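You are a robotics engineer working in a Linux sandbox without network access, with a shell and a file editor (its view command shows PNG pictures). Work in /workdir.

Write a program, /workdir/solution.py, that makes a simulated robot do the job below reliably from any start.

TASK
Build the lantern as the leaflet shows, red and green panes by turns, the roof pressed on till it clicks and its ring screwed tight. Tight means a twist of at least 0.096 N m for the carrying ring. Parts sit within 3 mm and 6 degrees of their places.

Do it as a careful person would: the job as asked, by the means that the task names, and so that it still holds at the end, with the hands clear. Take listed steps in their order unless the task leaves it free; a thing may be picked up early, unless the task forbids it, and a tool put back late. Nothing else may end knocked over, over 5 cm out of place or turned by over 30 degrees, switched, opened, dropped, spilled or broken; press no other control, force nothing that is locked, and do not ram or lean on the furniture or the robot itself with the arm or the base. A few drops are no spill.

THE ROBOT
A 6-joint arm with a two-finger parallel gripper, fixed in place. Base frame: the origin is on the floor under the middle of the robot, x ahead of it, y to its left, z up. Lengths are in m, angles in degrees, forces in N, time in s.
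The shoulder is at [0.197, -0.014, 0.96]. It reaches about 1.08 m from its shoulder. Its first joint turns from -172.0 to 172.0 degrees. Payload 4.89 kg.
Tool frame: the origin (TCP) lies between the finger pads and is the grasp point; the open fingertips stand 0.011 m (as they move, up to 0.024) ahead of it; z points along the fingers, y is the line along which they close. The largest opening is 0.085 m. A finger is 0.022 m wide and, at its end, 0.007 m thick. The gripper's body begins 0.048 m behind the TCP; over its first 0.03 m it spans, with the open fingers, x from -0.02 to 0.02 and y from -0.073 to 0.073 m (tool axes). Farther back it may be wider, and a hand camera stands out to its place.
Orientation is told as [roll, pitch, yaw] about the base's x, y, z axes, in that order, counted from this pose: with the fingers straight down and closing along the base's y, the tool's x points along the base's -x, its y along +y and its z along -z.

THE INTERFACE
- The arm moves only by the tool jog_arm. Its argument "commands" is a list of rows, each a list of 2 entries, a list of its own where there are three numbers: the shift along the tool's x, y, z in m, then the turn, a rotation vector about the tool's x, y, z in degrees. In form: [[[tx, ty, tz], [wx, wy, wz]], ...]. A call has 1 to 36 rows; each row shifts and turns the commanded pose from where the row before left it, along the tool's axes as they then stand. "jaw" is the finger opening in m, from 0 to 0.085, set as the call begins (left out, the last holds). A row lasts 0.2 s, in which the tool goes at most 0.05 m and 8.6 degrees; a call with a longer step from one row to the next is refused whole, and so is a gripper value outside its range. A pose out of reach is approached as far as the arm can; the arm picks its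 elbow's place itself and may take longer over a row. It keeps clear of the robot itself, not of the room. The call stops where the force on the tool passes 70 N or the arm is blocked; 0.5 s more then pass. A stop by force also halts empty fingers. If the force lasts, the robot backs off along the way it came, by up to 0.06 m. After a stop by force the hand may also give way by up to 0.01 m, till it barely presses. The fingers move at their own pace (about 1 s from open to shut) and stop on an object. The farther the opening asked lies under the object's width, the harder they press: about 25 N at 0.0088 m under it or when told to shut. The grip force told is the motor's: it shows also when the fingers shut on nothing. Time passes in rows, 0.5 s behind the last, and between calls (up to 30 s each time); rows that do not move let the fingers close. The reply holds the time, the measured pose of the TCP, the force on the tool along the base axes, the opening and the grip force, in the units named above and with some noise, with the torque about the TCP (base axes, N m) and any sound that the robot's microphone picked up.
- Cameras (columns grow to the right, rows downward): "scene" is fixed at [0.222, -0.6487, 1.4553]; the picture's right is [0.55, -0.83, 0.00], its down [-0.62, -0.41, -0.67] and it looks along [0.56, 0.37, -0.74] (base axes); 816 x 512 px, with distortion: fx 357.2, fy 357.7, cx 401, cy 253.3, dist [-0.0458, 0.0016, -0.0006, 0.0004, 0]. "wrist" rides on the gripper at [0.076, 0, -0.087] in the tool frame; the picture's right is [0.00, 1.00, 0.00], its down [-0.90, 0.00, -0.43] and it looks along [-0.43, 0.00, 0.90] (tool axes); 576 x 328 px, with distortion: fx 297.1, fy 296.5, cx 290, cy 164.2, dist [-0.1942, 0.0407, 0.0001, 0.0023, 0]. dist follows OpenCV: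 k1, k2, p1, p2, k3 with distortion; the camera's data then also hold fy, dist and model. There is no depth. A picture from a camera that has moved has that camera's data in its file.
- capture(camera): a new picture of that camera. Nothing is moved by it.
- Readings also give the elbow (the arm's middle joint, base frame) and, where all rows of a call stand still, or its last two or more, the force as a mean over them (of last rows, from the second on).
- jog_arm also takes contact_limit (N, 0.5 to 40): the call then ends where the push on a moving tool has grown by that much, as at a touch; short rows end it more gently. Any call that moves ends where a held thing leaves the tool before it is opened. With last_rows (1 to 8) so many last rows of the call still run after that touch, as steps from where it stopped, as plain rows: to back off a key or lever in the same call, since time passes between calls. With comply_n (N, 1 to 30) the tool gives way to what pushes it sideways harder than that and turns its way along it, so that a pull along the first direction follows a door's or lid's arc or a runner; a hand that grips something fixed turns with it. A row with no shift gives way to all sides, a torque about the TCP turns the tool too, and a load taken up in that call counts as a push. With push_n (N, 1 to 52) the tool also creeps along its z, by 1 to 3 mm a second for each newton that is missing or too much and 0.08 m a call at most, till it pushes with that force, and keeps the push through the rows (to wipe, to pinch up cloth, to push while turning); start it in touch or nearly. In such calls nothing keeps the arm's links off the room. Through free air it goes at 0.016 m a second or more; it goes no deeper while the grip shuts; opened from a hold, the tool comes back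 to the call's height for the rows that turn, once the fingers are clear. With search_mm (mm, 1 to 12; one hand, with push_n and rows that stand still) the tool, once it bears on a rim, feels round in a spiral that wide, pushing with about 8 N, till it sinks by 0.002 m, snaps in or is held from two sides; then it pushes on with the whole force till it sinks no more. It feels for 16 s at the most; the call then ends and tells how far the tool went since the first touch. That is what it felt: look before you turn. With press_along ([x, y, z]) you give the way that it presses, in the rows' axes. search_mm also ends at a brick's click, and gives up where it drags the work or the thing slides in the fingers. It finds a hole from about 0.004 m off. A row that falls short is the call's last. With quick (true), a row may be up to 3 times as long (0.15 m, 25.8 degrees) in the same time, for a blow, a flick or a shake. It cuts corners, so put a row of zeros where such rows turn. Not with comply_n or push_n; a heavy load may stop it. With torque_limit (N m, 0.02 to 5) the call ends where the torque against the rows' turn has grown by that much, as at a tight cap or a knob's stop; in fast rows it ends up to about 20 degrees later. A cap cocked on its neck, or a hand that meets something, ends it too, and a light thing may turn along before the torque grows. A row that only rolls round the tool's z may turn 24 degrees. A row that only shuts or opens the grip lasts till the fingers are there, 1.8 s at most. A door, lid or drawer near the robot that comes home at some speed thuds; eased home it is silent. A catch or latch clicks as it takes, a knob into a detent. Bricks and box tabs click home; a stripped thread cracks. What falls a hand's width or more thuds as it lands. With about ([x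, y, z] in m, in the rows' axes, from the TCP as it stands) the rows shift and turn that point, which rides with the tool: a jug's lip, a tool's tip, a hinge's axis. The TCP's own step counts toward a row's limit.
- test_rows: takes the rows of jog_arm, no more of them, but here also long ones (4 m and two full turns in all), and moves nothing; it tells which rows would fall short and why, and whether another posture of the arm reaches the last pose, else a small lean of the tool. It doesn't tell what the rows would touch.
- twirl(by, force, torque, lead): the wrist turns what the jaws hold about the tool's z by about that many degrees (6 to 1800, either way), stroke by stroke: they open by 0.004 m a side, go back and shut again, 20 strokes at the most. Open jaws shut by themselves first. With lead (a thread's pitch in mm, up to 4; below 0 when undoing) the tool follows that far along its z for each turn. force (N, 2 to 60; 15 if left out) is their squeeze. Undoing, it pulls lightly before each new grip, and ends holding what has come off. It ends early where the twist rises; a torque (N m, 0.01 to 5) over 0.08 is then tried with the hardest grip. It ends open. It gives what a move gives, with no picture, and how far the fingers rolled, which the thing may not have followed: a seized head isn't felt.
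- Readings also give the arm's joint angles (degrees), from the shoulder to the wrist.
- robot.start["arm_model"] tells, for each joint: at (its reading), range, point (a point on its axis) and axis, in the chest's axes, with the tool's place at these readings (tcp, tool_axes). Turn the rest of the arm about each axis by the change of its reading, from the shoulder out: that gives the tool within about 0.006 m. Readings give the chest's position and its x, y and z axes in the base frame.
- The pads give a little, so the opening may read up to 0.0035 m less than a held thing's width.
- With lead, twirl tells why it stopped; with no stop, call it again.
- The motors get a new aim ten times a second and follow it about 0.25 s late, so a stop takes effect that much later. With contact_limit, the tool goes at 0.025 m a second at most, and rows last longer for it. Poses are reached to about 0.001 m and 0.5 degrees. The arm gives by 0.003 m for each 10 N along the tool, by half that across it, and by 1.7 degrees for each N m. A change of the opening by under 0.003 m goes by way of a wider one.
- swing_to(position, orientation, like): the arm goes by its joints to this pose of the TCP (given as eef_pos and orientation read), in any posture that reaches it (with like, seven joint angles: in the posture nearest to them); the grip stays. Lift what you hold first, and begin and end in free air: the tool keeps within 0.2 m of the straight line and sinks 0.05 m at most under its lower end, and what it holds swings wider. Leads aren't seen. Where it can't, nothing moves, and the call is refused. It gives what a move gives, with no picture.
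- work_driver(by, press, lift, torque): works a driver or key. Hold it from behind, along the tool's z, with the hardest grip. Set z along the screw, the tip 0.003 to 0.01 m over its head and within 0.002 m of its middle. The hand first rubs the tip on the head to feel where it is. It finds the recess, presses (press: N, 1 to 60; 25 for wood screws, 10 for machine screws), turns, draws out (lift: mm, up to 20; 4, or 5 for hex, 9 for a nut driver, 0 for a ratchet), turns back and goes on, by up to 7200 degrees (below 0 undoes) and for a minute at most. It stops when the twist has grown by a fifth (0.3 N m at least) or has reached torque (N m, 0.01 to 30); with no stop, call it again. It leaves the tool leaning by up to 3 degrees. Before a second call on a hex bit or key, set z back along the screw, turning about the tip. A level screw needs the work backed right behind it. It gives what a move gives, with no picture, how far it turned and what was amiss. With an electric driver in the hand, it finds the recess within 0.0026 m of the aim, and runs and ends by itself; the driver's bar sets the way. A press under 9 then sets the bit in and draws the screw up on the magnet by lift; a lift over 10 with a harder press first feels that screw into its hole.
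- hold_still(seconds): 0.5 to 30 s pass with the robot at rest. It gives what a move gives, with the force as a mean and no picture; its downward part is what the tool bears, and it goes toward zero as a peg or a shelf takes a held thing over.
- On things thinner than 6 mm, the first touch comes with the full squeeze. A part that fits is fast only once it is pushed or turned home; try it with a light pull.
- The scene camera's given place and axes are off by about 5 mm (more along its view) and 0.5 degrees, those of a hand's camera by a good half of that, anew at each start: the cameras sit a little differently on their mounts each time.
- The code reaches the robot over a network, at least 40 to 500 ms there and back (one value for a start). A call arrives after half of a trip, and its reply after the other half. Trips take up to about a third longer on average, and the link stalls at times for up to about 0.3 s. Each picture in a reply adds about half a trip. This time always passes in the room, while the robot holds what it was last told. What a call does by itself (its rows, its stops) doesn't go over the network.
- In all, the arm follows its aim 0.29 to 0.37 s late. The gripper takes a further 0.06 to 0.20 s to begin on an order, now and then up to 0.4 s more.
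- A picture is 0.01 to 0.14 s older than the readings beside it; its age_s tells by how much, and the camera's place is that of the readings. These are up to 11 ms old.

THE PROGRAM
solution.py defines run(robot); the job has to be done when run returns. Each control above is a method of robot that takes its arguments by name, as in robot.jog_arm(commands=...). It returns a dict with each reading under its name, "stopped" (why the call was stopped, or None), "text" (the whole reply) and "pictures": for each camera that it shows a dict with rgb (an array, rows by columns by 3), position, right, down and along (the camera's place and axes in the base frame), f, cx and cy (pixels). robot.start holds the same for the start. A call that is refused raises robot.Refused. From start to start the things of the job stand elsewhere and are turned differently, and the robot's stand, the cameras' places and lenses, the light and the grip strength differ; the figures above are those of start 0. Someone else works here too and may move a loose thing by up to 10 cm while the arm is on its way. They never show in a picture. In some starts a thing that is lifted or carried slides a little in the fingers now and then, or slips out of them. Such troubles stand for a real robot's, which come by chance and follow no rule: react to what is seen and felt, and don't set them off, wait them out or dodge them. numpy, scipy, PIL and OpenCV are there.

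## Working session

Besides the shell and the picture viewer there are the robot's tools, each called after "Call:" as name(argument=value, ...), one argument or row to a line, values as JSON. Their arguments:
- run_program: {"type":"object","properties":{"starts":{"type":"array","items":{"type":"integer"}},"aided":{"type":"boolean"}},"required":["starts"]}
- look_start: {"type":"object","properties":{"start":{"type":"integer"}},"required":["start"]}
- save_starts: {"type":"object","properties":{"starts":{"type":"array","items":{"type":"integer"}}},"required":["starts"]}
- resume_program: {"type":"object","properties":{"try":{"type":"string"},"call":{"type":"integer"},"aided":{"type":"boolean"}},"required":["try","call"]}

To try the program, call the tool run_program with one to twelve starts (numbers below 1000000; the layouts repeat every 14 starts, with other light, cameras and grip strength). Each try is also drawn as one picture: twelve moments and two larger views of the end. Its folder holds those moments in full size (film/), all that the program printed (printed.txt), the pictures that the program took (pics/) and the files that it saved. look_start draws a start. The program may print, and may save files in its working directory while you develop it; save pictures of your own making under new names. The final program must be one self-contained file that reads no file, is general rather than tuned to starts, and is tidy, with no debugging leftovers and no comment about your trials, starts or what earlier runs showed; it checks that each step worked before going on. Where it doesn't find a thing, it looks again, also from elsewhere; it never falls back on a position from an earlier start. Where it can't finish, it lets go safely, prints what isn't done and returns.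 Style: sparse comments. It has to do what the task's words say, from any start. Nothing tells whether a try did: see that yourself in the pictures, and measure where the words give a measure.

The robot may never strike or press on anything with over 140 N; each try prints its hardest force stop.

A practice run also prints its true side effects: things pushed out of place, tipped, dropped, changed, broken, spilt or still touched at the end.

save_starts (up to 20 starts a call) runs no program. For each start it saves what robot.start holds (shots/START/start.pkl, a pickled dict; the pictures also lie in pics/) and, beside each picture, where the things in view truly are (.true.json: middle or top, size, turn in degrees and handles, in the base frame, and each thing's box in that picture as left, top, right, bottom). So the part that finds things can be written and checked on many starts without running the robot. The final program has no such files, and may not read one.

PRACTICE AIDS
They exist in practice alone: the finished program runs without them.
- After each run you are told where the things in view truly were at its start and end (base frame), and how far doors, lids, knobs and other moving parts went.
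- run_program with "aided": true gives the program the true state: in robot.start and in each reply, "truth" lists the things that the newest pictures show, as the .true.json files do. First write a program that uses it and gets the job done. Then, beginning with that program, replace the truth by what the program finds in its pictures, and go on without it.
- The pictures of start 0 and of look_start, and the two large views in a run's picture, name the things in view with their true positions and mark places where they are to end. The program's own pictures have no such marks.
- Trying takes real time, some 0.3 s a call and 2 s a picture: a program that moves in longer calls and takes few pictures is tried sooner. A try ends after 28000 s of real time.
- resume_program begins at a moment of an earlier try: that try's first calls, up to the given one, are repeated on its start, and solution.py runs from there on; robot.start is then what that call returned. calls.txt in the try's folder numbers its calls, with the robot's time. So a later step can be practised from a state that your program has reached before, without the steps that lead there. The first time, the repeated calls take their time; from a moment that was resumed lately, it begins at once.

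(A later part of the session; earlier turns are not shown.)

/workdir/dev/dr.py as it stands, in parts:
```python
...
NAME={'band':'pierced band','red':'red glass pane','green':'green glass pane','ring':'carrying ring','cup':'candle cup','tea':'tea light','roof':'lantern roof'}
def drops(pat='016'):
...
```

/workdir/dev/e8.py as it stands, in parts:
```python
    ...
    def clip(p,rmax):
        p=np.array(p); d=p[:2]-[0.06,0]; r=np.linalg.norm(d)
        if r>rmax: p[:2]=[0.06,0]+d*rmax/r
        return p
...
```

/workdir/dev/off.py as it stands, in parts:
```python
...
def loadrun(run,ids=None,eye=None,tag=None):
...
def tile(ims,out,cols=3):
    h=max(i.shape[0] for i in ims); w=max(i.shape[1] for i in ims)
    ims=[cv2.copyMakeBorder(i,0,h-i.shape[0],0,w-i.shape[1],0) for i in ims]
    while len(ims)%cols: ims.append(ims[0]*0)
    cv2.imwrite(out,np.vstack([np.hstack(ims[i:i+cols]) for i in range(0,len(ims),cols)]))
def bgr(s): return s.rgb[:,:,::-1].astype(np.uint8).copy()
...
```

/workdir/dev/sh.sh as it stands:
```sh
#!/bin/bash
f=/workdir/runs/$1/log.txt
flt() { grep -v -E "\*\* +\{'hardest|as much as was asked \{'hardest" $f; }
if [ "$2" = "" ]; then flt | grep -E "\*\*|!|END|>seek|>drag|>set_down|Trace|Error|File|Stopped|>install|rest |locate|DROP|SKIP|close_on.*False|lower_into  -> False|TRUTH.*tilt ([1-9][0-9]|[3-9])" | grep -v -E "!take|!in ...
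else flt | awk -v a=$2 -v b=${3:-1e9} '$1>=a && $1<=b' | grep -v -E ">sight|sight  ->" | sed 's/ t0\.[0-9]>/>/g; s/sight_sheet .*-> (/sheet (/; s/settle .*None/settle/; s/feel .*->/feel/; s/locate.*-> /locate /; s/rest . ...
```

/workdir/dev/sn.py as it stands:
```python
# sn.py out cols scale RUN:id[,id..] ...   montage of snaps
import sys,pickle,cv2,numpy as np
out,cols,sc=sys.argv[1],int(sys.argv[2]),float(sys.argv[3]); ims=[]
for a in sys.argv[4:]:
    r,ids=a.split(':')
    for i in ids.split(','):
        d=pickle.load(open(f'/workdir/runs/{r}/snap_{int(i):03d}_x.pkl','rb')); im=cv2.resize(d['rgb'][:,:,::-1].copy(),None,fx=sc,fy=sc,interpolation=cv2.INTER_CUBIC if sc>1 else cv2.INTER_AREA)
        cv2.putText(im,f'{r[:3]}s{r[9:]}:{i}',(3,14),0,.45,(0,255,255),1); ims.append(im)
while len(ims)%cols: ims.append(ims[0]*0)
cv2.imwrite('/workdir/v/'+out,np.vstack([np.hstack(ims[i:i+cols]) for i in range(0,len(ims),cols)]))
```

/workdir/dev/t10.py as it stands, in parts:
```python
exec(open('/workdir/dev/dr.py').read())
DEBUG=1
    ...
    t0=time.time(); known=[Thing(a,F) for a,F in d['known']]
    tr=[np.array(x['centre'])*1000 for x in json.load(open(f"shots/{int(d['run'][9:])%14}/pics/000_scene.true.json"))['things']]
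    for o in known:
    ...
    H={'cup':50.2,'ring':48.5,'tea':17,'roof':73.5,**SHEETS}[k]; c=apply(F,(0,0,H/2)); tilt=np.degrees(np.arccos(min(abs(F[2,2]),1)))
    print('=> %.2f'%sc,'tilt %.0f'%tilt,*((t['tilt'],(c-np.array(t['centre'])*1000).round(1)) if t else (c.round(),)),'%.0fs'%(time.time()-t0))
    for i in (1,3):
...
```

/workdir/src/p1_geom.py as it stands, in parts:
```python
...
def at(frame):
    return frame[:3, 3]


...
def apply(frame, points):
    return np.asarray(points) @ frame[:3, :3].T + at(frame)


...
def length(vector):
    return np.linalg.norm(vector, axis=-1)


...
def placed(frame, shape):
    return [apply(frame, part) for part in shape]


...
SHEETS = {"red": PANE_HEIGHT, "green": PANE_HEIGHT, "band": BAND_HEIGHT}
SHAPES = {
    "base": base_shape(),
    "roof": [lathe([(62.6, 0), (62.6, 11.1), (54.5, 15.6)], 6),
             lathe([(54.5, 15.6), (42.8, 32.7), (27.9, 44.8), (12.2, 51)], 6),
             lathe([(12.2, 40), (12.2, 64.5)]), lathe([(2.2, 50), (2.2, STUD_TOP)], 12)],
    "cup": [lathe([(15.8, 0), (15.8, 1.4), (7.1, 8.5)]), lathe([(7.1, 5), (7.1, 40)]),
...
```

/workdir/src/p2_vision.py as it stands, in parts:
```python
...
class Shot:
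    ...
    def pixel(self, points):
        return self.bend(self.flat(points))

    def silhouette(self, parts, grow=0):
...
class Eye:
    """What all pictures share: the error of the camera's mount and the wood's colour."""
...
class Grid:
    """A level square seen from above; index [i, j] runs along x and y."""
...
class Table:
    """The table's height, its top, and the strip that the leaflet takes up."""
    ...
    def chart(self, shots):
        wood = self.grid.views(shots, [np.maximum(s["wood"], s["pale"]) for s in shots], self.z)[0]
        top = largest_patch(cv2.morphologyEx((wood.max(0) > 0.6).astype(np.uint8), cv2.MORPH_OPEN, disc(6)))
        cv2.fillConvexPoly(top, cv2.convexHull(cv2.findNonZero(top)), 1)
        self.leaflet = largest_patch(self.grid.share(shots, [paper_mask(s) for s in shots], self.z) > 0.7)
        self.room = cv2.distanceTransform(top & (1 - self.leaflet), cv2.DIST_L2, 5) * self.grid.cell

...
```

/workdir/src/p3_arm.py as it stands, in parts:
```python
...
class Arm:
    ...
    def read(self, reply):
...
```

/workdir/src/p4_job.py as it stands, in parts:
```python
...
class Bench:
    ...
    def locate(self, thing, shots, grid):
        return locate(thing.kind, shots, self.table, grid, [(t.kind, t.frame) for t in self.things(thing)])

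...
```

Call:
run_program(
  starts=[31,33,37,40,29,30,34,35,39,41],
  aided=true,
)

```text
start 31: the program ran to its end; ended at 834 s after 461 calls; force stops 0; side effects: none; picture: runs/024_start31/film.png
truly, at the start (base frame, m): lantern base middle [0.867, -0.318, 0.795], turned 122.0 degrees; red glass pane middle [1.018, 0.0, 0.779], turned -45.0 degrees; red glass pane middle [0.99, -0.028, 0.779], turned -45.0 degrees; green glass pane middle [0.962, -0.057, 0.779], turned -45.0 degrees; red glass pane middle [0.933, -0.085, 0.779], turned -45.0 degrees; green glass pane middle [0.905, -0.113, 0.779], turned -45.0 degrees; green glass pane middle [0.877, -0.141, 0.779], turned -45.0 degrees; pierced band middle [0.636, -0.382, 0.762], turned -45.0 degrees; pierced band middle [0.608, -0.41, 0.762], turned -45.0 degrees; pierced band middle [0.58, -0.438, 0.762], turned -45.0 degrees; pierced band middle [0.552, -0.467, 0.762], turned -45.0 degrees; pierced band middle [0.523, -0.495, 0.762], turned -45.0 degrees; pierced band middle [0.495, -0.523, 0.762], turned -45.0 degrees; candle cup middle [1.119, -0.122, 0.765], turned 23.0 degrees; tea light middle [0.976, -0.178, 0.748], turned 123.0 degrees; lantern roof middle [0.729, -0.568, 0.777], turned -129.0 degrees
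truly, at the end (base frame, m): lantern base middle [0.799, -0.367, 0.795], turned 122.0 degrees; red glass pane middle [0.745, -0.369, 0.789], turned -88.0 degrees; green glass pane middle [0.774, -0.415, 0.789], turned -28.0 degrees; green glass pane middle [0.771, -0.322, 0.789], turned 32.0 degrees; pierced band middle [0.745, -0.369, 0.834], turned -88.0 degrees; pierced band middle [0.773, -0.415, 0.834], turned -28.0 degrees; lantern roof middle [0.799, -0.367, 0.879], turned -118.0 degrees; carrying ring middle [0.799, -0.368, 0.933], turned -33.0 degrees; leaflet middle [1.15, -0.526, 0.873], turned -124.0 degrees

start 33: the program ran to its end; ended at 886 s after 484 calls; force stops 0; side effects: none; picture: runs/024_start33/film.png
truly, at the start (base frame, m): lantern base middle [0.874, -0.329, 0.795], turned 91.0 degrees; red glass pane middle [1.018, 0.071, 0.779], turned -45.0 degrees; red glass pane middle [0.99, 0.042, 0.779], turned -45.0 degrees; green glass pane middle [0.962, 0.014, 0.779], turned -45.0 degrees; red glass pane middle [0.933, -0.014, 0.779], turned -45.0 degrees; green glass pane middle [0.905, -0.042, 0.779], turned -45.0 degrees; green glass pane middle [0.877, -0.071, 0.779], turned -45.0 degrees; pierced band middle [0.636, -0.311, 0.762], turned -45.0 degrees; pierced band middle [0.608, -0.339, 0.762], turned -45.0 degrees; pierced band middle [0.58, -0.368, 0.762], turned -45.0 degrees; pierced band middle [0.552, -0.396, 0.762], turned -45.0 degrees; pierced band middle [0.523, -0.424, 0.762], turned -45.0 degrees; pierced band middle [0.495, -0.453, 0.762], turned -45.0 degrees; candle cup middle [0.796, -0.196, 0.765], turned -33.0 degrees; tea light middle [0.972, -0.116, 0.748], turned -51.0 degrees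; lantern roof middle [0.735, -0.478, 0.777], turned 23.0 degrees
truly, at the end (base frame, m): lantern base middle [0.812, -0.323, 0.795], turned 69.0 degrees; red glass pane middle [0.793, -0.374, 0.789], turned -21.0 degrees; green glass pane middle [0.758, -0.332, 0.789], turned -81.0 degrees; pierced band middle [0.792, -0.373, 0.834], turned -21.0 degrees; pierced band middle [0.758, -0.331, 0.834], turned -81.0 degrees; lantern roof middle [0.812, -0.323, 0.879], turned 9.0 degrees; carrying ring middle [0.812, -0.323, 0.933], turned -27.0 degrees; leaflet middle [1.105, -0.521, 0.873], turned -133.0 degrees

start 37: the program ran to its end; ended at 191 s after 83 calls; force stops 0; side effects: none; picture: runs/024_start37/film.png
truly, at the start (base frame, m): lantern base middle [0.748, -0.218, 0.795], turned 151.0 degrees; red glass pane middle [1.018, 0.071, 0.779], turned -45.0 degrees; red glass pane middle [0.99, 0.042, 0.779], turned -45.0 degrees; green glass pane middle [0.962, 0.014, 0.779], turned -45.0 degrees; red glass pane middle [0.933, -0.014, 0.779], turned -45.0 degrees; green glass pane middle [0.905, -0.042, 0.779], turned -45.0 degrees; green glass pane middle [0.877, -0.071, 0.779], turned -45.0 degrees; pierced band middle [0.636, -0.311, 0.762], turned -45.0 degrees; pierced band middle [0.608, -0.339, 0.762], turned -45.0 degrees; pierced band middle [0.58, -0.368, 0.762], turned -45.0 degrees; pierced band middle [0.552, -0.396, 0.762], turned -45.0 degrees; pierced band middle [0.523, -0.424, 0.762], turned -45.0 degrees; pierced band middle [0.495, -0.453, 0.762], turned -45.0 degrees; candle cup middle [0.896, -0.425, 0.765], turned -104.0 degrees; tea light middle [0.911, -0.247, 0.748], turned 19.0 degrees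; lantern roof middle [0.711, -0.488, 0.777], turned -150.0 degrees
truly, at the end (base frame, m): lantern base middle [0.748, -0.218, 0.795], turned 151.0 degrees; red glass pane middle [1.018, 0.071, 0.779], turned -45.0 degrees; red glass pane middle [0.99, 0.042, 0.779], turned -45.0 degrees; green glass pane middle [0.962, 0.014, 0.779], turned -45.0 degrees; red glass pane middle [0.933, -0.014, 0.779], turned -45.0 degrees; green glass pane middle [0.905, -0.042, 0.779], turned -45.0 degrees; green glass pane middle [0.877, -0.071, 0.779], turned -45.0 degrees; pierced band middle [0.636, -0.311, 0.762], turned -45.0 degrees; pierced band middle [0.608, -0.339, 0.762], turned -45.0 degrees; pierced band middle [0.58, -0.368, 0.762], turned -45.0 degrees; pierced band middle [0.552, -0.396, 0.762], turned -45.0 degrees; pierced band middle [0.523, -0.424, 0.762], turned -45.0 degrees; pierced band middle [0.495, -0.453, 0.762], turned -45.0 degrees; candle cup middle [0.784, -0.41, 0.759], turned 173.0 degrees; tea light middle [0.911, -0.247, 0.748], turned 19.0 degrees; lantern roof middle [0.71, -0.488, 0.777], turned -150.0 degrees
Stopped: there is no way to grip the candle cup. Not fitted: candle cup, tea light, red pane, red pane, red pane, green pane, green pane, green pane, pierced band, pierced band, pierced band, pierced band, pierced band, pierced band, roof, carrying ring.

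start 40: the program ran to its end; ended at 875 s after 433 calls; force stops 0; side effects: none; picture: runs/024_start40/film.png
truly, at the start (base frame, m): lantern base middle [0.75, -0.146, 0.795], turned 3.0 degrees; red glass pane middle [1.018, 0.071, 0.779], turned -45.0 degrees; red glass pane middle [0.99, 0.042, 0.779], turned -45.0 degrees; green glass pane middle [0.962, 0.014, 0.779], turned -45.0 degrees; red glass pane middle [0.933, -0.014, 0.779], turned -45.0 degrees; green glass pane middle [0.905, -0.042, 0.779], turned -45.0 degrees; green glass pane middle [0.877, -0.071, 0.779], turned -45.0 degrees; pierced band middle [0.636, -0.311, 0.762], turned -45.0 degrees; pierced band middle [0.608, -0.339, 0.762], turned -45.0 degrees; pierced band middle [0.58, -0.368, 0.762], turned -45.0 degrees; pierced band middle [0.552, -0.396, 0.762], turned -45.0 degrees; pierced band middle [0.523, -0.424, 0.762], turned -45.0 degrees; pierced band middle [0.495, -0.453, 0.762], turned -45.0 degrees; candle cup middle [0.929, -0.266, 0.765], turned 127.0 degrees; tea light middle [0.95, -0.158, 0.748], turned -144.0 degrees; lantern roof middle [0.693, -0.456, 0.777], turned 123.0 degrees
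truly, at the end (base frame, m): lantern base middle [0.75, -0.146, 0.795], turned 3.0 degrees; red glass pane middle [0.721, -0.101, 0.789], turned 33.0 degrees; green glass pane middle [0.696, -0.149, 0.789], turned -87.0 degrees; green glass pane middle [0.774, -0.098, 0.789], turned -27.0 degrees; pierced band middle [0.72, -0.101, 0.834], turned 33.0 degrees; pierced band middle [0.774, -0.098, 0.834], turned -27.0 degrees; lantern roof middle [0.75, -0.146, 0.879], turned 123.0 degrees; carrying ring middle [0.75, -0.146, 0.933], turned -24.0 degrees

start 29: the program ran to its end; ended at 826 s after 482 calls; force stops 0; side effects: none; picture: runs/024_start29/film.png
truly, at the start (base frame, m): lantern base middle [0.838, -0.272, 0.795], turned -133.0 degrees; red glass pane middle [0.983, 0.035, 0.779], turned -45.0 degrees; red glass pane middle [0.955, 0.007, 0.779], turned -45.0 degrees; green glass pane middle [0.926, -0.021, 0.779], turned -45.0 degrees; red glass pane middle [0.898, -0.05, 0.779], turned -45.0 degrees; green glass pane middle [0.87, -0.078, 0.779], turned -45.0 degrees; green glass pane middle [0.841, -0.106, 0.779], turned -45.0 degrees; pierced band middle [0.601, -0.346, 0.762], turned -45.0 degrees; pierced band middle [0.573, -0.375, 0.762], turned -45.0 degrees; pierced band middle [0.544, -0.403, 0.762], turned -45.0 degrees; pierced band middle [0.516, -0.431, 0.762], turned -45.0 degrees; pierced band middle [0.488, -0.46, 0.762], turned -45.0 degrees; pierced band middle [0.46, -0.488, 0.762], turned -45.0 degrees; candle cup middle [1.008, -0.034, 0.765], turned 44.0 degrees; tea light middle [1.064, -0.084, 0.748], turned -134.0 degrees; lantern roof middle [0.722, -0.455, 0.777], turned 28.0 degrees
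truly, at the end (base frame, m): lantern base middle [0.839, -0.27, 0.795], turned -133.0 degrees; red glass pane middle [0.854, -0.321, 0.789], turned 17.0 degrees; red glass pane middle [0.787, -0.258, 0.789], turned -103.0 degrees; green glass pane middle [0.802, -0.309, 0.789], turned -43.0 degrees; pierced band middle [0.803, -0.31, 0.834], turned -43.0 degrees; lantern roof middle [0.839, -0.27, 0.879], turned 47.0 degrees; carrying ring middle [0.839, -0.27, 0.933], turned -26.0 degrees

start 30: the program ran to its end; ended at 875 s after 457 calls; force stops 0; side effects: none; picture: runs/024_start30/film.png
truly, at the start (base frame, m): lantern base middle [0.99, -0.31, 0.795], turned 56.0 degrees; red glass pane middle [0.983, -0.035, 0.779], turned -45.0 degrees; red glass pane middle [0.955, -0.064, 0.779], turned -45.0 degrees; green glass pane middle [0.926, -0.092, 0.779], turned -45.0 degrees; red glass pane middle [0.898, -0.12, 0.779], turned -45.0 degrees; green glass pane middle [0.87, -0.149, 0.779], turned -45.0 degrees; green glass pane middle [0.841, -0.177, 0.779], turned -45.0 degrees; pierced band middle [0.601, -0.417, 0.762], turned -45.0 degrees; pierced band middle [0.573, -0.445, 0.762], turned -45.0 degrees; pierced band middle [0.544, -0.474, 0.762], turned -45.0 degrees; pierced band middle [0.516, -0.502, 0.762], turned -45.0 degrees; pierced band middle [0.488, -0.53, 0.762], turned -45.0 degrees; pierced band middle [0.46, -0.559, 0.762], turned -45.0 degrees; candle cup middle [0.83, -0.519, 0.765], turned 117.0 degrees; tea light middle [0.833, -0.386, 0.748], turned -167.0 degrees; lantern roof middle [0.66, -0.639, 0.777], turned 98.0 degrees
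truly, at the end (base frame, m): lantern base middle [0.802, -0.332, 0.795], turned 17.0 degrees; red glass pane middle [0.762, -0.296, 0.789], turned 47.0 degrees; green glass pane middle [0.814, -0.28, 0.789], turned -13.0 degrees; pierced band middle [0.762, -0.296, 0.834], turned 47.0 degrees; pierced band middle [0.813, -0.28, 0.834], turned -13.0 degrees; lantern roof middle [0.802, -0.332, 0.879], turned 137.0 degrees; carrying ring middle [0.801, -0.332, 0.933], turned 152.0 degrees

start 34: the program ran to its end; ended at 717 s after 405 calls; force stops 0; side effects: none; picture: runs/024_start34/film.png
truly, at the start (base frame, m): lantern base middle [0.763, -0.296, 0.795], turned -38.0 degrees; red glass pane middle [0.948, 0.0, 0.779], turned -45.0 degrees; red glass pane middle [0.919, -0.028, 0.779], turned -45.0 degrees; green glass pane middle [0.891, -0.057, 0.779], turned -45.0 degrees; red glass pane middle [0.863, -0.085, 0.779], turned -45.0 degrees; green glass pane middle [0.834, -0.113, 0.779], turned -45.0 degrees; green glass pane middle [0.806, -0.141, 0.779], turned -45.0 degrees; pierced band middle [0.566, -0.382, 0.762], turned -45.0 degrees; pierced band middle [0.537, -0.41, 0.762], turned -45.0 degrees; pierced band middle [0.509, -0.438, 0.762], turned -45.0 degrees; pierced band middle [0.481, -0.467, 0.762], turned -45.0 degrees; pierced band middle [0.453, -0.495, 0.762], turned -45.0 degrees; pierced band middle [0.424, -0.523, 0.762], turned -45.0 degrees; candle cup middle [0.981, -0.288, 0.765], turned -101.0 degrees; tea light middle [0.967, -0.182, 0.748], turned 154.0 degrees; lantern roof middle [0.618, -0.559, 0.777], turned 113.0 degrees
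truly, at the end (base frame, m): lantern base middle [0.761, -0.296, 0.795], turned -39.0 degrees; red glass pane middle [0.752, -0.35, 0.789], turned -9.0 degrees; red glass pane middle [0.72, -0.263, 0.789], turned 50.0 degrees; green glass pane middle [0.711, -0.315, 0.789], turned -70.0 degrees; pierced band middle [0.711, -0.316, 0.834], turned -70.0 degrees; lantern roof middle [0.761, -0.296, 0.879], turned 142.0 degrees; carrying ring middle [0.761, -0.296, 0.933], turned -21.0 degrees; leaflet middle [0.968, -0.578, 0.873], turned -130.0 degrees

start 35: the program ran to its end; ended at 866 s after 436 calls; force stops 0; side effects: none; picture: runs/024_start35/film.png
truly, at the start (base frame, m): lantern base middle [0.764, -0.259, 0.795], turned -139.0 degrees; red glass pane middle [0.983, 0.035, 0.779], turned -45.0 degrees; red glass pane middle [0.955, 0.007, 0.779], turned -45.0 degrees; green glass pane middle [0.926, -0.021, 0.779], turned -45.0 degrees; red glass pane middle [0.898, -0.05, 0.779], turned -45.0 degrees; green glass pane middle [0.87, -0.078, 0.779], turned -45.0 degrees; green glass pane middle [0.841, -0.106, 0.779], turned -45.0 degrees; pierced band middle [0.601, -0.346, 0.762], turned -45.0 degrees; pierced band middle [0.573, -0.375, 0.762], turned -45.0 degrees; pierced band middle [0.544, -0.403, 0.762], turned -45.0 degrees; pierced band middle [0.516, -0.431, 0.762], turned -45.0 degrees; pierced band middle [0.488, -0.46, 0.762], turned -45.0 degrees; pierced band middle [0.46, -0.488, 0.762], turned -45.0 degrees; candle cup middle [0.92, -0.24, 0.765], turned -16.0 degrees; tea light middle [1.018, -0.277, 0.748], turned -19.0 degrees; lantern roof middle [0.726, -0.53, 0.777], turned 107.0 degrees
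truly, at the end (base frame, m): lantern base middle [0.764, -0.259, 0.795], turned -139.0 degrees; red glass pane middle [0.712, -0.242, 0.789], turned -109.0 degrees; green glass pane middle [0.754, -0.206, 0.789], turned 11.0 degrees; pierced band middle [0.712, -0.242, 0.834], turned -109.0 degrees; pierced band middle [0.754, -0.206, 0.834], turned 11.0 degrees; lantern roof middle [0.764, -0.259, 0.879], turned 101.0 degrees; carrying ring middle [0.763, -0.259, 0.933], turned 154.0 degrees

start 39: the program ran to its end; ended at 747 s after 362 calls; force stops 0; side effects: none; picture: runs/024_start39/film.png
truly, at the start (base frame, m): lantern base middle [0.807, -0.208, 0.795], turned 92.0 degrees; red glass pane middle [0.912, 0.106, 0.779], turned -45.0 degrees; red glass pane middle [0.884, 0.078, 0.779], turned -45.0 degrees; green glass pane middle [0.856, 0.049, 0.779], turned -45.0 degrees; red glass pane middle [0.827, 0.021, 0.779], turned -45.0 degrees; green glass pane middle [0.799, -0.007, 0.779], turned -45.0 degrees; green glass pane middle [0.771, -0.035, 0.779], turned -45.0 degrees; pierced band middle [0.53, -0.276, 0.762], turned -45.0 degrees; pierced band middle [0.502, -0.304, 0.762], turned -45.0 degrees; pierced band middle [0.474, -0.332, 0.762], turned -45.0 degrees; pierced band middle [0.445, -0.361, 0.762], turned -45.0 degrees; pierced band middle [0.417, -0.389, 0.762], turned -45.0 degrees; pierced band middle [0.389, -0.417, 0.762], turned -45.0 degrees; candle cup middle [0.659, -0.392, 0.765], turned -144.0 degrees; tea light middle [1.037, 0.06, 0.748], turned 75.0 degrees; lantern roof middle [0.634, -0.598, 0.777], turned 60.0 degrees
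truly, at the end (base frame, m): lantern base middle [0.807, -0.208, 0.795], turned 92.0 degrees; red glass pane middle [0.809, -0.262, 0.789], turned 2.0 degrees; red glass pane middle [0.759, -0.183, 0.789], turned 62.0 degrees; green glass pane middle [0.854, -0.234, 0.789], turned 62.0 degrees; red glass pane middle [0.852, -0.18, 0.789], turned -58.0 degrees; green glass pane middle [0.761, -0.236, 0.789], turned -58.0 degrees; green glass pane middle [0.805, -0.155, 0.789], turned 2.0 degrees; pierced band middle [0.53, -0.276, 0.762], turned -45.0 degrees; pierced band middle [0.502, -0.304, 0.762], turned -45.0 degrees; pierced band middle [0.63, -0.25, 0.754], turned 14.0 degrees; pierced band middle [0.852, -0.18, 0.834], turned -58.0 degrees; pierced band middle [0.804, -0.155, 0.834], turned 2.0 degrees; pierced band middle [0.389, -0.417, 0.762], turned -45.0 degrees; candle cup middle [0.807, -0.208, 0.783], turned -109.0 degrees; tea light middle [0.807, -0.209, 0.809], turned 65.0 degrees; lantern roof middle [0.634, -0.598, 0.777], turned 60.0 degrees
Stopped: there is no way to grip the pierced band. Not fitted: pierced band, pierced band, pierced band, pierced band, roof, carrying ring.

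start 41: the program ran to its end; ended at 733 s after 398 calls; force stops 0; side effects: none; picture: runs/024_start41/film.png
truly, at the start (base frame, m): lantern base middle [0.765, -0.3, 0.795], turned 117.0 degrees; red glass pane middle [0.912, 0.035, 0.779], turned -45.0 degrees; red glass pane middle [0.884, 0.007, 0.779], turned -45.0 degrees; green glass pane middle [0.856, -0.021, 0.779], turned -45.0 degrees; red glass pane middle [0.827, -0.05, 0.779], turned -45.0 degrees; green glass pane middle [0.799, -0.078, 0.779], turned -45.0 degrees; green glass pane middle [0.771, -0.106, 0.779], turned -45.0 degrees; pierced band middle [0.53, -0.346, 0.762], turned -45.0 degrees; pierced band middle [0.502, -0.375, 0.762], turned -45.0 degrees; pierced band middle [0.474, -0.403, 0.762], turned -45.0 degrees; pierced band middle [0.445, -0.431, 0.762], turned -45.0 degrees; pierced band middle [0.417, -0.46, 0.762], turned -45.0 degrees; pierced band middle [0.389, -0.488, 0.762], turned -45.0 degrees; candle cup middle [0.91, -0.163, 0.765], turned -86.0 degrees; tea light middle [1.013, 0.057, 0.748], turned 161.0 degrees; lantern roof middle [0.582, -0.582, 0.777], turned 4.0 degrees
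truly, at the end (base frame, m): lantern base middle [0.765, -0.3, 0.795], turned 117.0 degrees; red glass pane middle [0.74, -0.252, 0.789], turned 27.0 degrees; green glass pane middle [0.711, -0.297, 0.789], turned -93.0 degrees; green glass pane middle [0.794, -0.255, 0.789], turned -33.0 degrees; pierced band middle [0.74, -0.252, 0.834], turned 27.0 degrees; pierced band middle [0.711, -0.297, 0.834], turned -93.0 degrees; lantern roof middle [0.765, -0.3, 0.879], turned -4.0 degrees; carrying ring middle [0.765, -0.3, 0.933], turned 153.0 degrees; leaflet middle [0.942, -0.612, 0.873], turned -131.0 degrees
```

```bash
cd /workdir && for s in 37 39; do echo == $s; N=14 dev/sh.sh 024_start$s; tail -32 runs/024_start$s/log.txt | grep -v -E "snap [0-9]|refine" | sed 's/ t0\.[0-9]>/>/g; s/locate.*-> /locate /; s/rest .*None/rest/; s/  */ /g' | cut -c1-170 | tail -12; grep -E "recover|slipped|left the" runs/024_start$s/log.txt | cut -c1-200; ls runs/024_start$s/loc*; done; for s in 31 33 40 29 30 34 35 41; do echo "== $s $(grep -c -E '>recover' runs/024_start$s/log.txt) rec, $(grep -c "lower_into  -> False" runs/024_start$s/log.txt) false, $(grep -o -E "'heard': '[a-z ,]*'" runs/024_start$s/log.txt | cut -d: -f2 | tr -d '\n') $(grep mean_twist runs/024_start$s/log.txt | tail -1 | awk '{print $NF}')"; done
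```

```text
== 37
>cup@50 
 69 #35 >set_down 
 71 #36 **  7: the held thing left the tool {} <889.3 -421.4 929.1 y-27.1 t8.5> w0.0
 75 #38 TRUTH candle cup [ 888. -361. 759.] yaw -146.0 tilt 80
 75 #39 !sight Lost it isn't where it stood
 97 #47 locate (0.47,<892.6 -385.0 754.4 y-82.2 t79.4>) 
 97 #47 rest cup@<892.6 -385.0 755.2 y-82.2 t79.4> mid[ 887.79 -363.35 759.35]
 112 #54 ** the arm leant on something {'the forearm leant on something, up to 4 N': ''} <881.3 -333.0 773.1 y-257.6 t40.0> w62.2
 116 #56 >set_down 
 150 #70 **  5: the held thing left the tool {} <791.9 -365.5 928.2 y-26.7> w0.0
 154 #72 TRUTH candle cup [ 784. -410. 759.] yaw 173.0 tilt 80
 154 #73 !sight Lost it isn't where it stood
 177 #81 locate (0.49,<788.7 -385.9 754.1 y-101.1 t78.8>) 
 177 #81 rest cup@<788.7 -385.9 755.2 y-101.1 t78.8> mid[ 784.3 -407.56 759.59]
 154.2 #72 TRUTH candle cup [ 784. -410. 759.] yaw 173.0 tilt 80
 154.2 #73 !sight Lost it isn't where it stood
 154.2 #73 !grip Lost it isn't where it stood
 154.2 #73 >recover cup@<790.4 -364.6 739.7 y-26.5>,[ 747.22 -218.35 757.65]
 154.2 #73 >find cup@<790.4 -364.6 739.7 y-26.5>
 177.4 #81 locate (0.49,<788.7 -385.9 754.1 y-101.1 t78.8>) 
 177.4 #81 rest cup@<788.7 -385.9 755.2 y-101.1 t78.8> mid[ 784.3 -407.56 759.59]
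 177.4 #81 >grip cup@<788.7 -385.9 755.2 y-101.1 t78.8>
 177.4 #81 !grip Trouble there is no way to grip the candle cup
 177.4 #81 !install Trouble there is no way to grip the candle cup
 177.4 #81 >give_up 
 190.6 #83 END real 96 s, cpu 18 mount [ 0.36 1.46 -6.74]
  71.4 #36   ** stopped in row 7: the held thing left the tool {} <889.3 -421.4 929.1 y-27.1 t8.5> w0.0
  71.4 #36  !set_down Lost it slipped out of the fingers
  71.4 #36  >recover cup@<895.7 -425.2 739.7 y-26.9 t0.0>,[ 747.22 -218.35  757.65]
  75.0 #39  >recover cup@<895.7 -425.2 739.7 y-26.9 t0.0>,[ 747.22 -218.35  757.65]
 150.5 #70   ** stopped in row 5: the held thing left the tool {} <791.9 -365.5 928.2 y-26.7 t0.4> w0.0
 150.5 #70  !deliver Lost it slipped out of the fingers
 150.5 #70  >recover cup@<790.4 -364.6 739.7 y-26.5 t0.0>,[ 747.22 -218.35  757.65]
 154.2 #73  >recover cup@<790.4 -364.6 739.7 y-26.5 t0.0>,[ 747.22 -218.35  757.65]
runs/024_start37/loc_019.pkl
runs/024_start37/loc_025.pkl
== 39
>cup@78 >tea@120 
 137 #74 >set_down 
 185 #101 lower_into -> False 
 197 #104 TRUTH tea light [ 793. -205. 893.] yaw 47.0 tilt 5
>red@225 >red@268 >red@307 >green@343 >green@378 >green@416 
 457 #239 ** {'the tool went since the first touch': [0.0005, 0.001, -0.0801]} <853.9 -233.6 836.8 y62.1 t1.1> w3.1
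>band@463 
 505 #263 **  3: it sank and bears again, or is held from two sides {'the tool went since the first touch': [-0.0008, 0.0007, -0.0
>band@510 >band@543 
 579 #302 **  20: the held thing left the tool {'heard': 'thud'} <704.8 -213.0 913.1 y41.3> w0.2
 603 #311 locate (0.20,<781.4 -172.4 815.0 y31.3>) 
 637 #328 locate (0.36,<853.3 -562.3 741.7 y-220.6 t16.6>) 
 673 #336 locate (0.11,<839.3 -700.8 819.7 y87.3>) 
 703 #352 locate (0.24,<1041.8 -140.7 759.5 y-122.2 t61.7>) 
 637.2 #328 locate (0.36,<853.3 -562.3 741.7 y-220.6 t16.6>) 
 673.0 #336 locate (0.11,<839.3 -700.8 819.7 y87.3>) 
 703.7 #352 locate (0.24,<1041.8 -140.7 759.5 y-122.2 t61.7>) 
 739.1 #360 locate (0.25,<1115.3 -145.1 743.7 y-38.0 t90.0>) 
 739.1 #360 rest band@<1098.0 -167.2 742.1 y-218.0 t90.0> mid[1106.64 -156.15 742.07]
 739.1 #360 >grip band@<1098.0 -167.2 742.1 y-218.0 t90.0>
 739.1 #360 !grip Trouble there is no way to grip the pierced band
 739.1 #360 !install Trouble there is no way to grip the pierced band
 739.1 #360 >give_up 
 747.0 #362 END real 442 s, cpu 71 mount [ 3.69 1.93 -2.39]
 555.3 #289  >recover band@<473.9 -333.6 748.6 y-225.3 t0.0>,[ 759.11 -183.51  820.57]
 579.4 #302   ** stopped in row 20: the held thing left the tool {'heard': 'thud'} <704.8 -213.0 913.1 y41.3 t0.1> w0.2
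 579.4 #302  !deliver Lost it slipped out of the fingers
 579.4 #302  >recover band@<474.6 -334.0 748.6 y-225.3 t0.0>,[ 759.11 -183.51  820.57]
runs/024_start39/loc_057.pkl
runs/024_start39/loc_065.pkl
runs/024_start39/loc_069.pkl
runs/024_start39/loc_077.pkl
runs/024_start39/loc_081.pkl
== 31 0 rec, 0 false,  'snap' 0.18
== 33 0 rec, 0 false,  'snap' 'pop' 'snap' 0.15
== 40 0 rec, 0 false,  'snap' 0.16
== 29 0 rec, 0 false,  'snap' 0.16
== 30 0 rec, 0 false,  'snap' 0.16
== 34 0 rec, 0 false,  'snap' 0.15
== 35 0 rec, 0 false,  'snap' 0.16
== 41 0 rec, 0 false,  'snap' 0.16
```

```bash
cd /workdir && grep TRUTH runs/024_start39/log.txt | tail -4 | cut -c1-120; python3 dev/sn.py a.png 4 0.8 024_start39:53,54,55,56,57,58,59,60,61,62,63,64
```

```text
 514.2 #267    TRUTH pierced band [ 852. -180.  834.] yaw -58.0 tilt 0
 532.1 #276   TRUTH pierced band [ 802. -155.  884.] yaw 2.0 tilt 0
 547.1 #284    TRUTH pierced band [ 804. -155.  834.] yaw 2.0 tilt 0
 588.0 #304    TRUTH pierced band [ 630. -250.  754.] yaw 14.0 tilt 0
```

View /workdir/v/a.png

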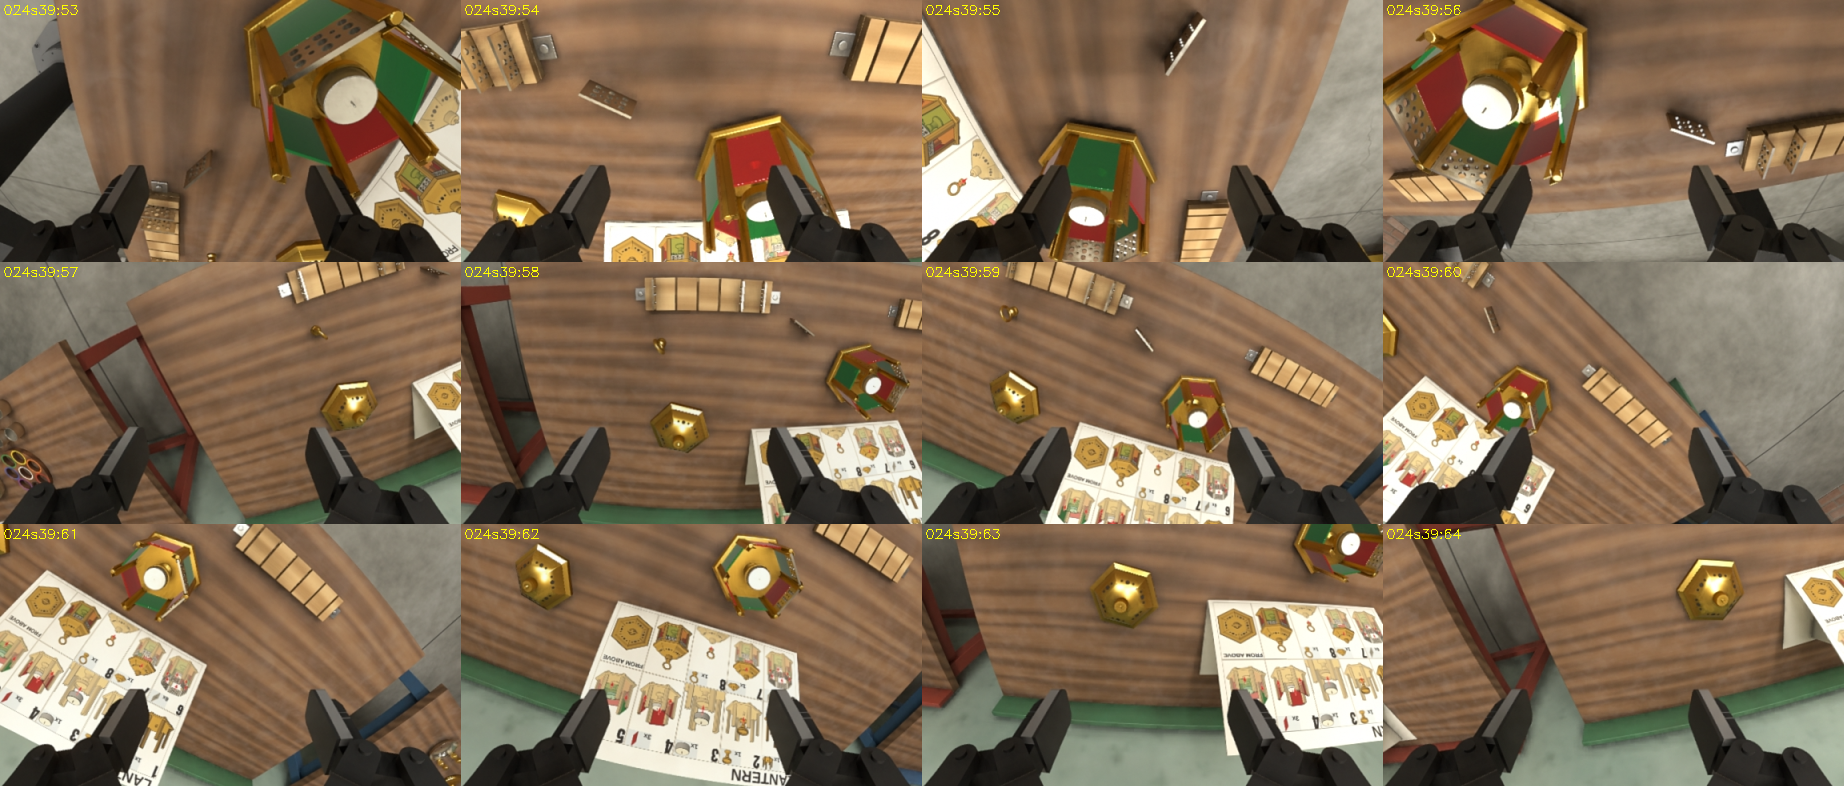

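```bash
cd /workdir && cat dev/dr.py; cat > dev/t11.py <<'E'
exec(open('/workdir/dev/off.py').read())
def load(run,ids):
    sh=loadrun(run,ids); sh[0].eye.wood=sh[0].d['wood']; sh[0].eye.mount=sh[0].d['mount']; return sh
def busy(s):
    t=cv2.GaussianBlur(s['tones'],(0,0),1.0)
    g=np.sqrt((cv2.Sobel(t,cv2.CV_32F,1,0)**2+cv2.Sobel(t,cv2.CV_32F,0,1)**2).sum(2))/8
    w=(s['wood']*s.seen)>.9
    print(s.tag,np.percentile(g[w],[50,90,97]).round(4)*100)
    return g
ims=[]
for run,ids in (('024_start39',[53,54,55,58]),('017_start2',[76,77,78,82])):
    for s in load(run,ids):
        g=busy(s); ims.append(cv2.cvtColor((np.clip(g/.08,0,1)*255).astype(np.uint8),cv2.COLOR_GRAY2BGR))
tile([cv2.resize(i,None,fx=.8,fy=.8,interpolation=cv2.INTER_AREA) for i in ims],'v/a.png',4)
E
python3 dev/t11.py
```

```text
exec(open('/workdir/dev/off.py').read())
NAME={'band':'pierced band','red':'red glass pane','green':'green glass pane','ring':'carrying ring','cup':'candle cup','tea':'tea light','roof':'lantern roof'}
def drops(pat='016'):
    for r in sorted(glob.glob(f'runs/{pat}*')):
        run=os.path.basename(r)
        for f in sorted(glob.glob(r+'/drop_*.pkl')):
            d=pickle.load(open(f,'rb')); eye=Eye(); sh=loadrun(run,range(d['n']-4,d['n']),eye); eye.mount,eye.wood=sh[0].d['mount'],sh[0].d['wood']
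            T=[t for s in sh for t in s.d['rep']['truth'] if t['name']==NAME[d['kind']] and not any(k==d['kind'] and length(at(F)[:2]-np.array(t['centre'][:2])*1000)<7 for k,F in d['known'])]
            d.update(run=run,shots=sh,truth=min(T,key=lambda t:length(np.array(t['centre'][:2])*1000-d['centre'][:2])) if T else None)
            yield d
053_x [1.52 3.84 9.57]
054_x [1.64 4.54 7.74]
055_x [1.41 3.67 8.46]
058_x [ 2.56  6.39 10.48]
076_x [1.41 3.72 7.37]
077_x [ 1.77  5.67 10.23]
078_x [1.76 4.84 9.28]
082_x [ 3.11  7.73 13.95]
```

View /workdir/v/a.png

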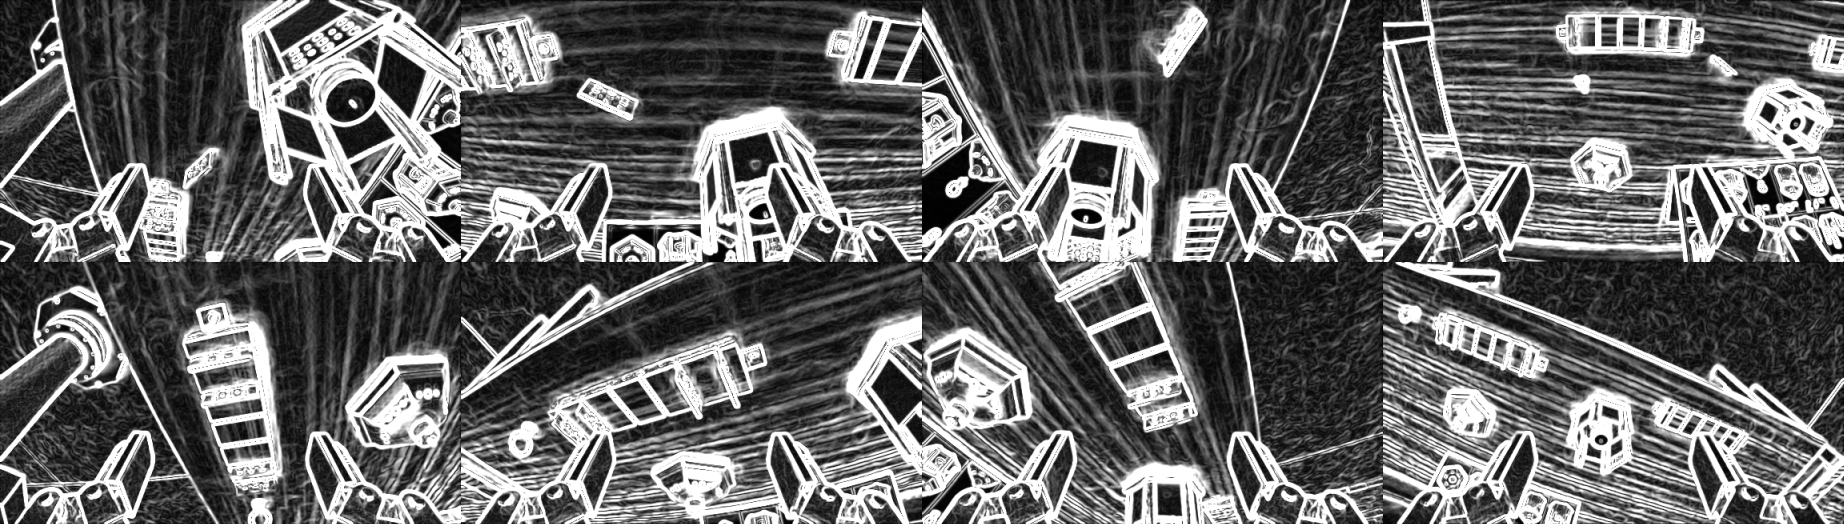

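```bash
cd /workdir && cat > dev/t11.py <<'E'
exec(open('/workdir/dev/off.py').read())
def load(run,ids):
    sh=loadrun(run,ids); sh[0].eye.wood=sh[0].d['wood']; sh[0].eye.mount=sh[0].d['mount']; return sh
def busy(s):
    t=cv2.GaussianBlur(np.log(s['light']+.3).astype(np.float32),(0,0),.7)
    g=np.sqrt(np.maximum(cv2.cornerMinEigenVal(t,7,ksize=3),0))
    w=(s['wood']*s.seen)>.9
    print(s.tag,np.percentile(g[w],[50,90,97]).round(4)*100)
    return g
if __name__=='__main__':
  ims=[]
  for run,ids in (('024_start39',[53,54,55,58]),('017_start2',[76,77,78,82])):
    for s in load(run,ids):
        g=busy(s); ims.append(cv2.cvtColor((np.clip(g/.06,0,1)*255).astype(np.uint8),cv2.COLOR_GRAY2BGR))
  tile([cv2.resize(i,None,fx=.8,fy=.8,interpolation=cv2.INTER_AREA) for i in ims],'v/a.png',4)
E
python3 dev/t11.py
```

```text
053_x [0.47 1.13 2.54]
054_x [0.44 0.96 2.12]
055_x [0.42 0.89 1.77]
058_x [0.58 1.45 3.56]
076_x [0.46 0.94 1.68]
077_x [0.49 1.1  2.37]
078_x [0.48 1.16 2.11]
082_x [0.73 1.58 3.58]
```

View /workdir/v/a.png

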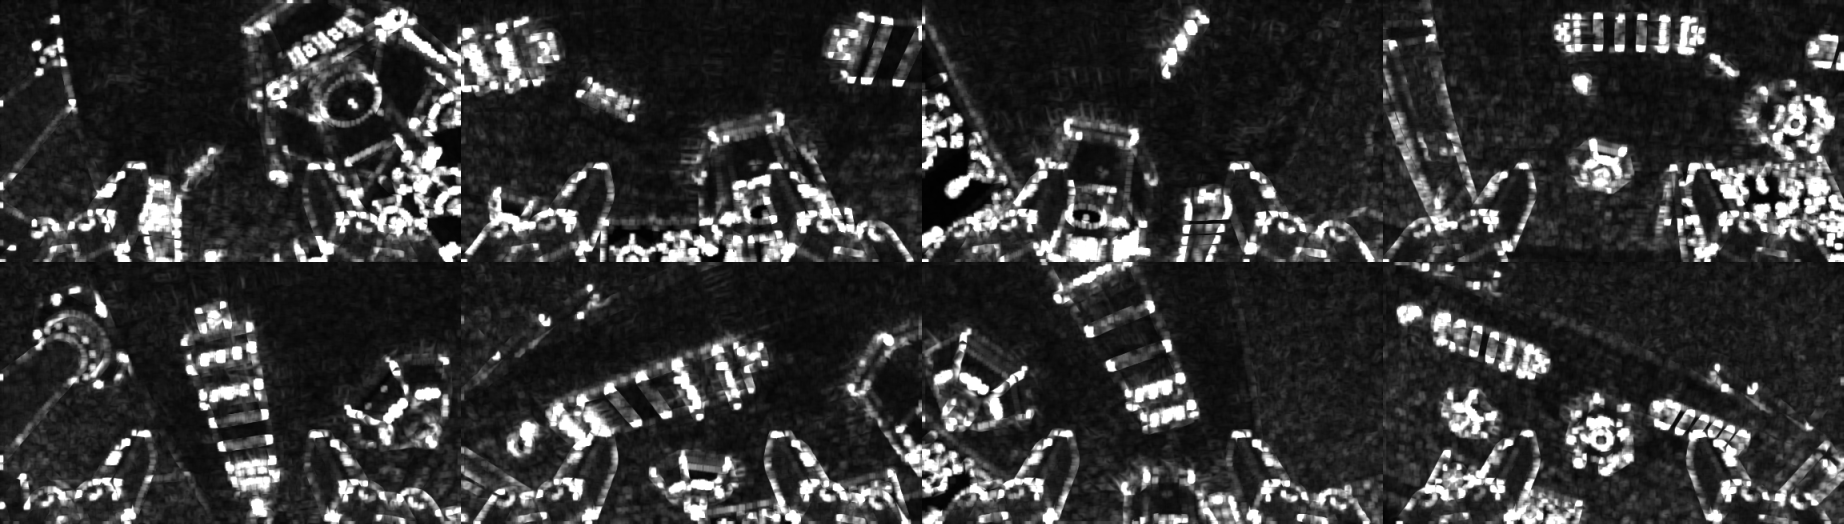

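```bash
cd /workdir && cat > dev/t12.py <<'E'
# t12.py [kinds/run patterns]: replays locate on saved loc_*.pkl
exec(open('/workdir/dev/dr.py').read())
from multiprocessing import Pool
def cases():
    for f in sorted(glob.glob('runs/*/loc_*.pkl')):
        d=pickle.load(open(f,'rb')); d['run']=f.split('/')[1]; yield d
    for d in drops():
        tr=[np.array(x['centre'])*1000 for x in json.load(open(f"shots/{int(d['run'][9:])%14}/pics/000_scene.true.json"))['things']]
        kn=[]
        for a,F in d['known']:
            F=F.copy()
            if a in SHEETS: F[:2,3]=min(tr,key=lambda c:length(c[:2]-F[:2,3]))[:2]+.7
            kn.append((a,F))
        yield dict(run=d['run'],n=d['n'],count=4,kind=d['kind'],z=d['z'],centre=d['centre'],known=kn,old=1)
def prep(d):
    eye=Eye(); sh=loadrun(d['run'],range(d['n']-d['count'],d['n']),eye); eye.mount,eye.wood=sh[0].d['mount'],sh[0].d['wood']
    ov=loadrun(d['run'],range(8),eye) if len(glob.glob(f"runs/{d['run']}/snap_00[0-7]*"))==8 else sh
    tb=Table.__new__(Table); tb.grid=Grid(np.mean([at(s.tool) for s in ov],0),620,3); tb.z=d['z']; tb.chart(ov)
    return sh,tb
def one(d):
    cv2.setNumThreads(1); k=d['kind']; sh,tb=prep(d); t0=time.time()
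    H={'cup':50.2,'ring':48.5,'tea':17,'roof':73.5,**SHEETS}[k]
    T=[t for s in sh for t in (s.d['rep'].get('truth') or []) if t['name']==NAME[k] and not any(a==k and length(apply(F,(0,0,H/2))-np.array(t['centre'])*1000)<7 for a,F in d['known'])]
    sc,F=locate(k,sh,tb,Grid(d['centre'],140,2.5) if d['count']==4 else tb.grid,d['known'])
    o='%s:%d/%d %s => %.2f'%(d['run'].replace('_start','s'),d['n'],d['count'],k,sc)
    if F is None: return o,[]
    c=apply(F,(0,0,H/2)); tilt=np.degrees(np.arccos(min(abs(F[2,2]),1)))
    t=min(T,key=lambda t:length(np.array(t['centre'])*1000-c)) if T else None
    o+=' tilt %.0f '%tilt+(f"{t['tilt']} {(c-np.array(t['centre'])*1000).round(1)}" if t else f'unseen {c.round()}')+' %.0fs'%(time.time()-t0)
    ims=[]
    for s in sh[1:4:2]:
        im=bgr(s); cs=cv2.findContours(s.silhouette(placed(F,SHAPES[k])).astype(np.uint8),cv2.RETR_LIST,cv2.CHAIN_APPROX_NONE)[0]; cv2.drawContours(im,cs,-1,(255,0,255),1)
        im=cv2.getRectSubPix(im,(110,110),tuple(map(float,np.clip(s.pixel(c),0,(575,327))))); cv2.putText(im,o.split()[0],(2,10),0,.33,(0,255,255),1); ims.append(im)
    return o,ims
if __name__=='__main__':
    kinds=[a for a in sys.argv[1:] if a in NAME]; pats=[a for a in sys.argv[1:] if a not in NAME]
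    C=[d for d in cases() if (not kinds or d['kind'] in kinds) and (not pats or any(p in '%s:%d/'%(d['run'],d['n']) for p in pats))]
    with Pool(os.cpu_count()) as p: R=p.map(one,C,1)
    for o,_ in R: print(o)
    tile([i for _,ims in R for i in ims],'v/a.png',14)
E
nproc; python3 dev/t12.py band
```

```text
2
017s2:80/4 band => 0.06 tilt 0 0 [  75.1 -154.3    5.4] 4s
017s2:88/8 band => 0.02 tilt 90 0 [  71.  -150.9   19.1] 16s
017s2:92/4 band => 0.69 tilt 0 0 [-0.  -0.1  0.2] 1s
024s39:57/4 band => 0.20 tilt 0 0 [151.6  77.7  74.9] 4s
024s39:65/8 band => 0.42 tilt 90 0 [ 254.  -326.1   -7.4] 16s
024s39:69/4 band => 0.12 tilt 0 0 [ 211.2 -453.5   83.9] 4s
024s39:77/8 band => 0.17 tilt 0 0 [ -29.1 -293.8    0.4] 17s
024s39:81/4 band => 0.34 tilt 90 0 [516.7  62.5  -9.8] 4s
016s18:18/4 band => 0.75 tilt 0 0 [-0.3  0.2  0.8] 1s
016s18:23/4 band => 0.82 tilt 0 0 [-0.5 -0.3  0.7] 1s
016s18:53/4 band => 0.68 tilt 0 0 [-0.3  0.1  0.9] 3s
016s22:18/4 band => 0.77 tilt 0 0 [-0.2  0.1  0.9] 4s
016s22:23/4 band => 0.82 tilt 0 0 [-0.4  0.4  0.3] 3s
016s22:53/4 band => 0.65 tilt 90 90 [-1.1  0.5  1.6] 3s
016s27:18/4 band => 0.72 tilt 0 0 [-0.2  0.2  0.3] 3s
016s27:23/4 band => 0.79 tilt 0 0 [0.2 0.7 0.2] 1s
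016s27:53/4 band => 0.78 tilt 0 0 [0.3 0.4 0.5] 3s
016s28:18/4 band => 0.67 tilt 90 90 [-1.1 -1.2  2.1] 3s
016s28:23/4 band => 0.82 tilt 0 0 [-0.2 -0.1  0.4] 3s
016s28:53/4 band => 0.58 tilt 90 90 [-0.9 -0.7  2.3] 3s
```

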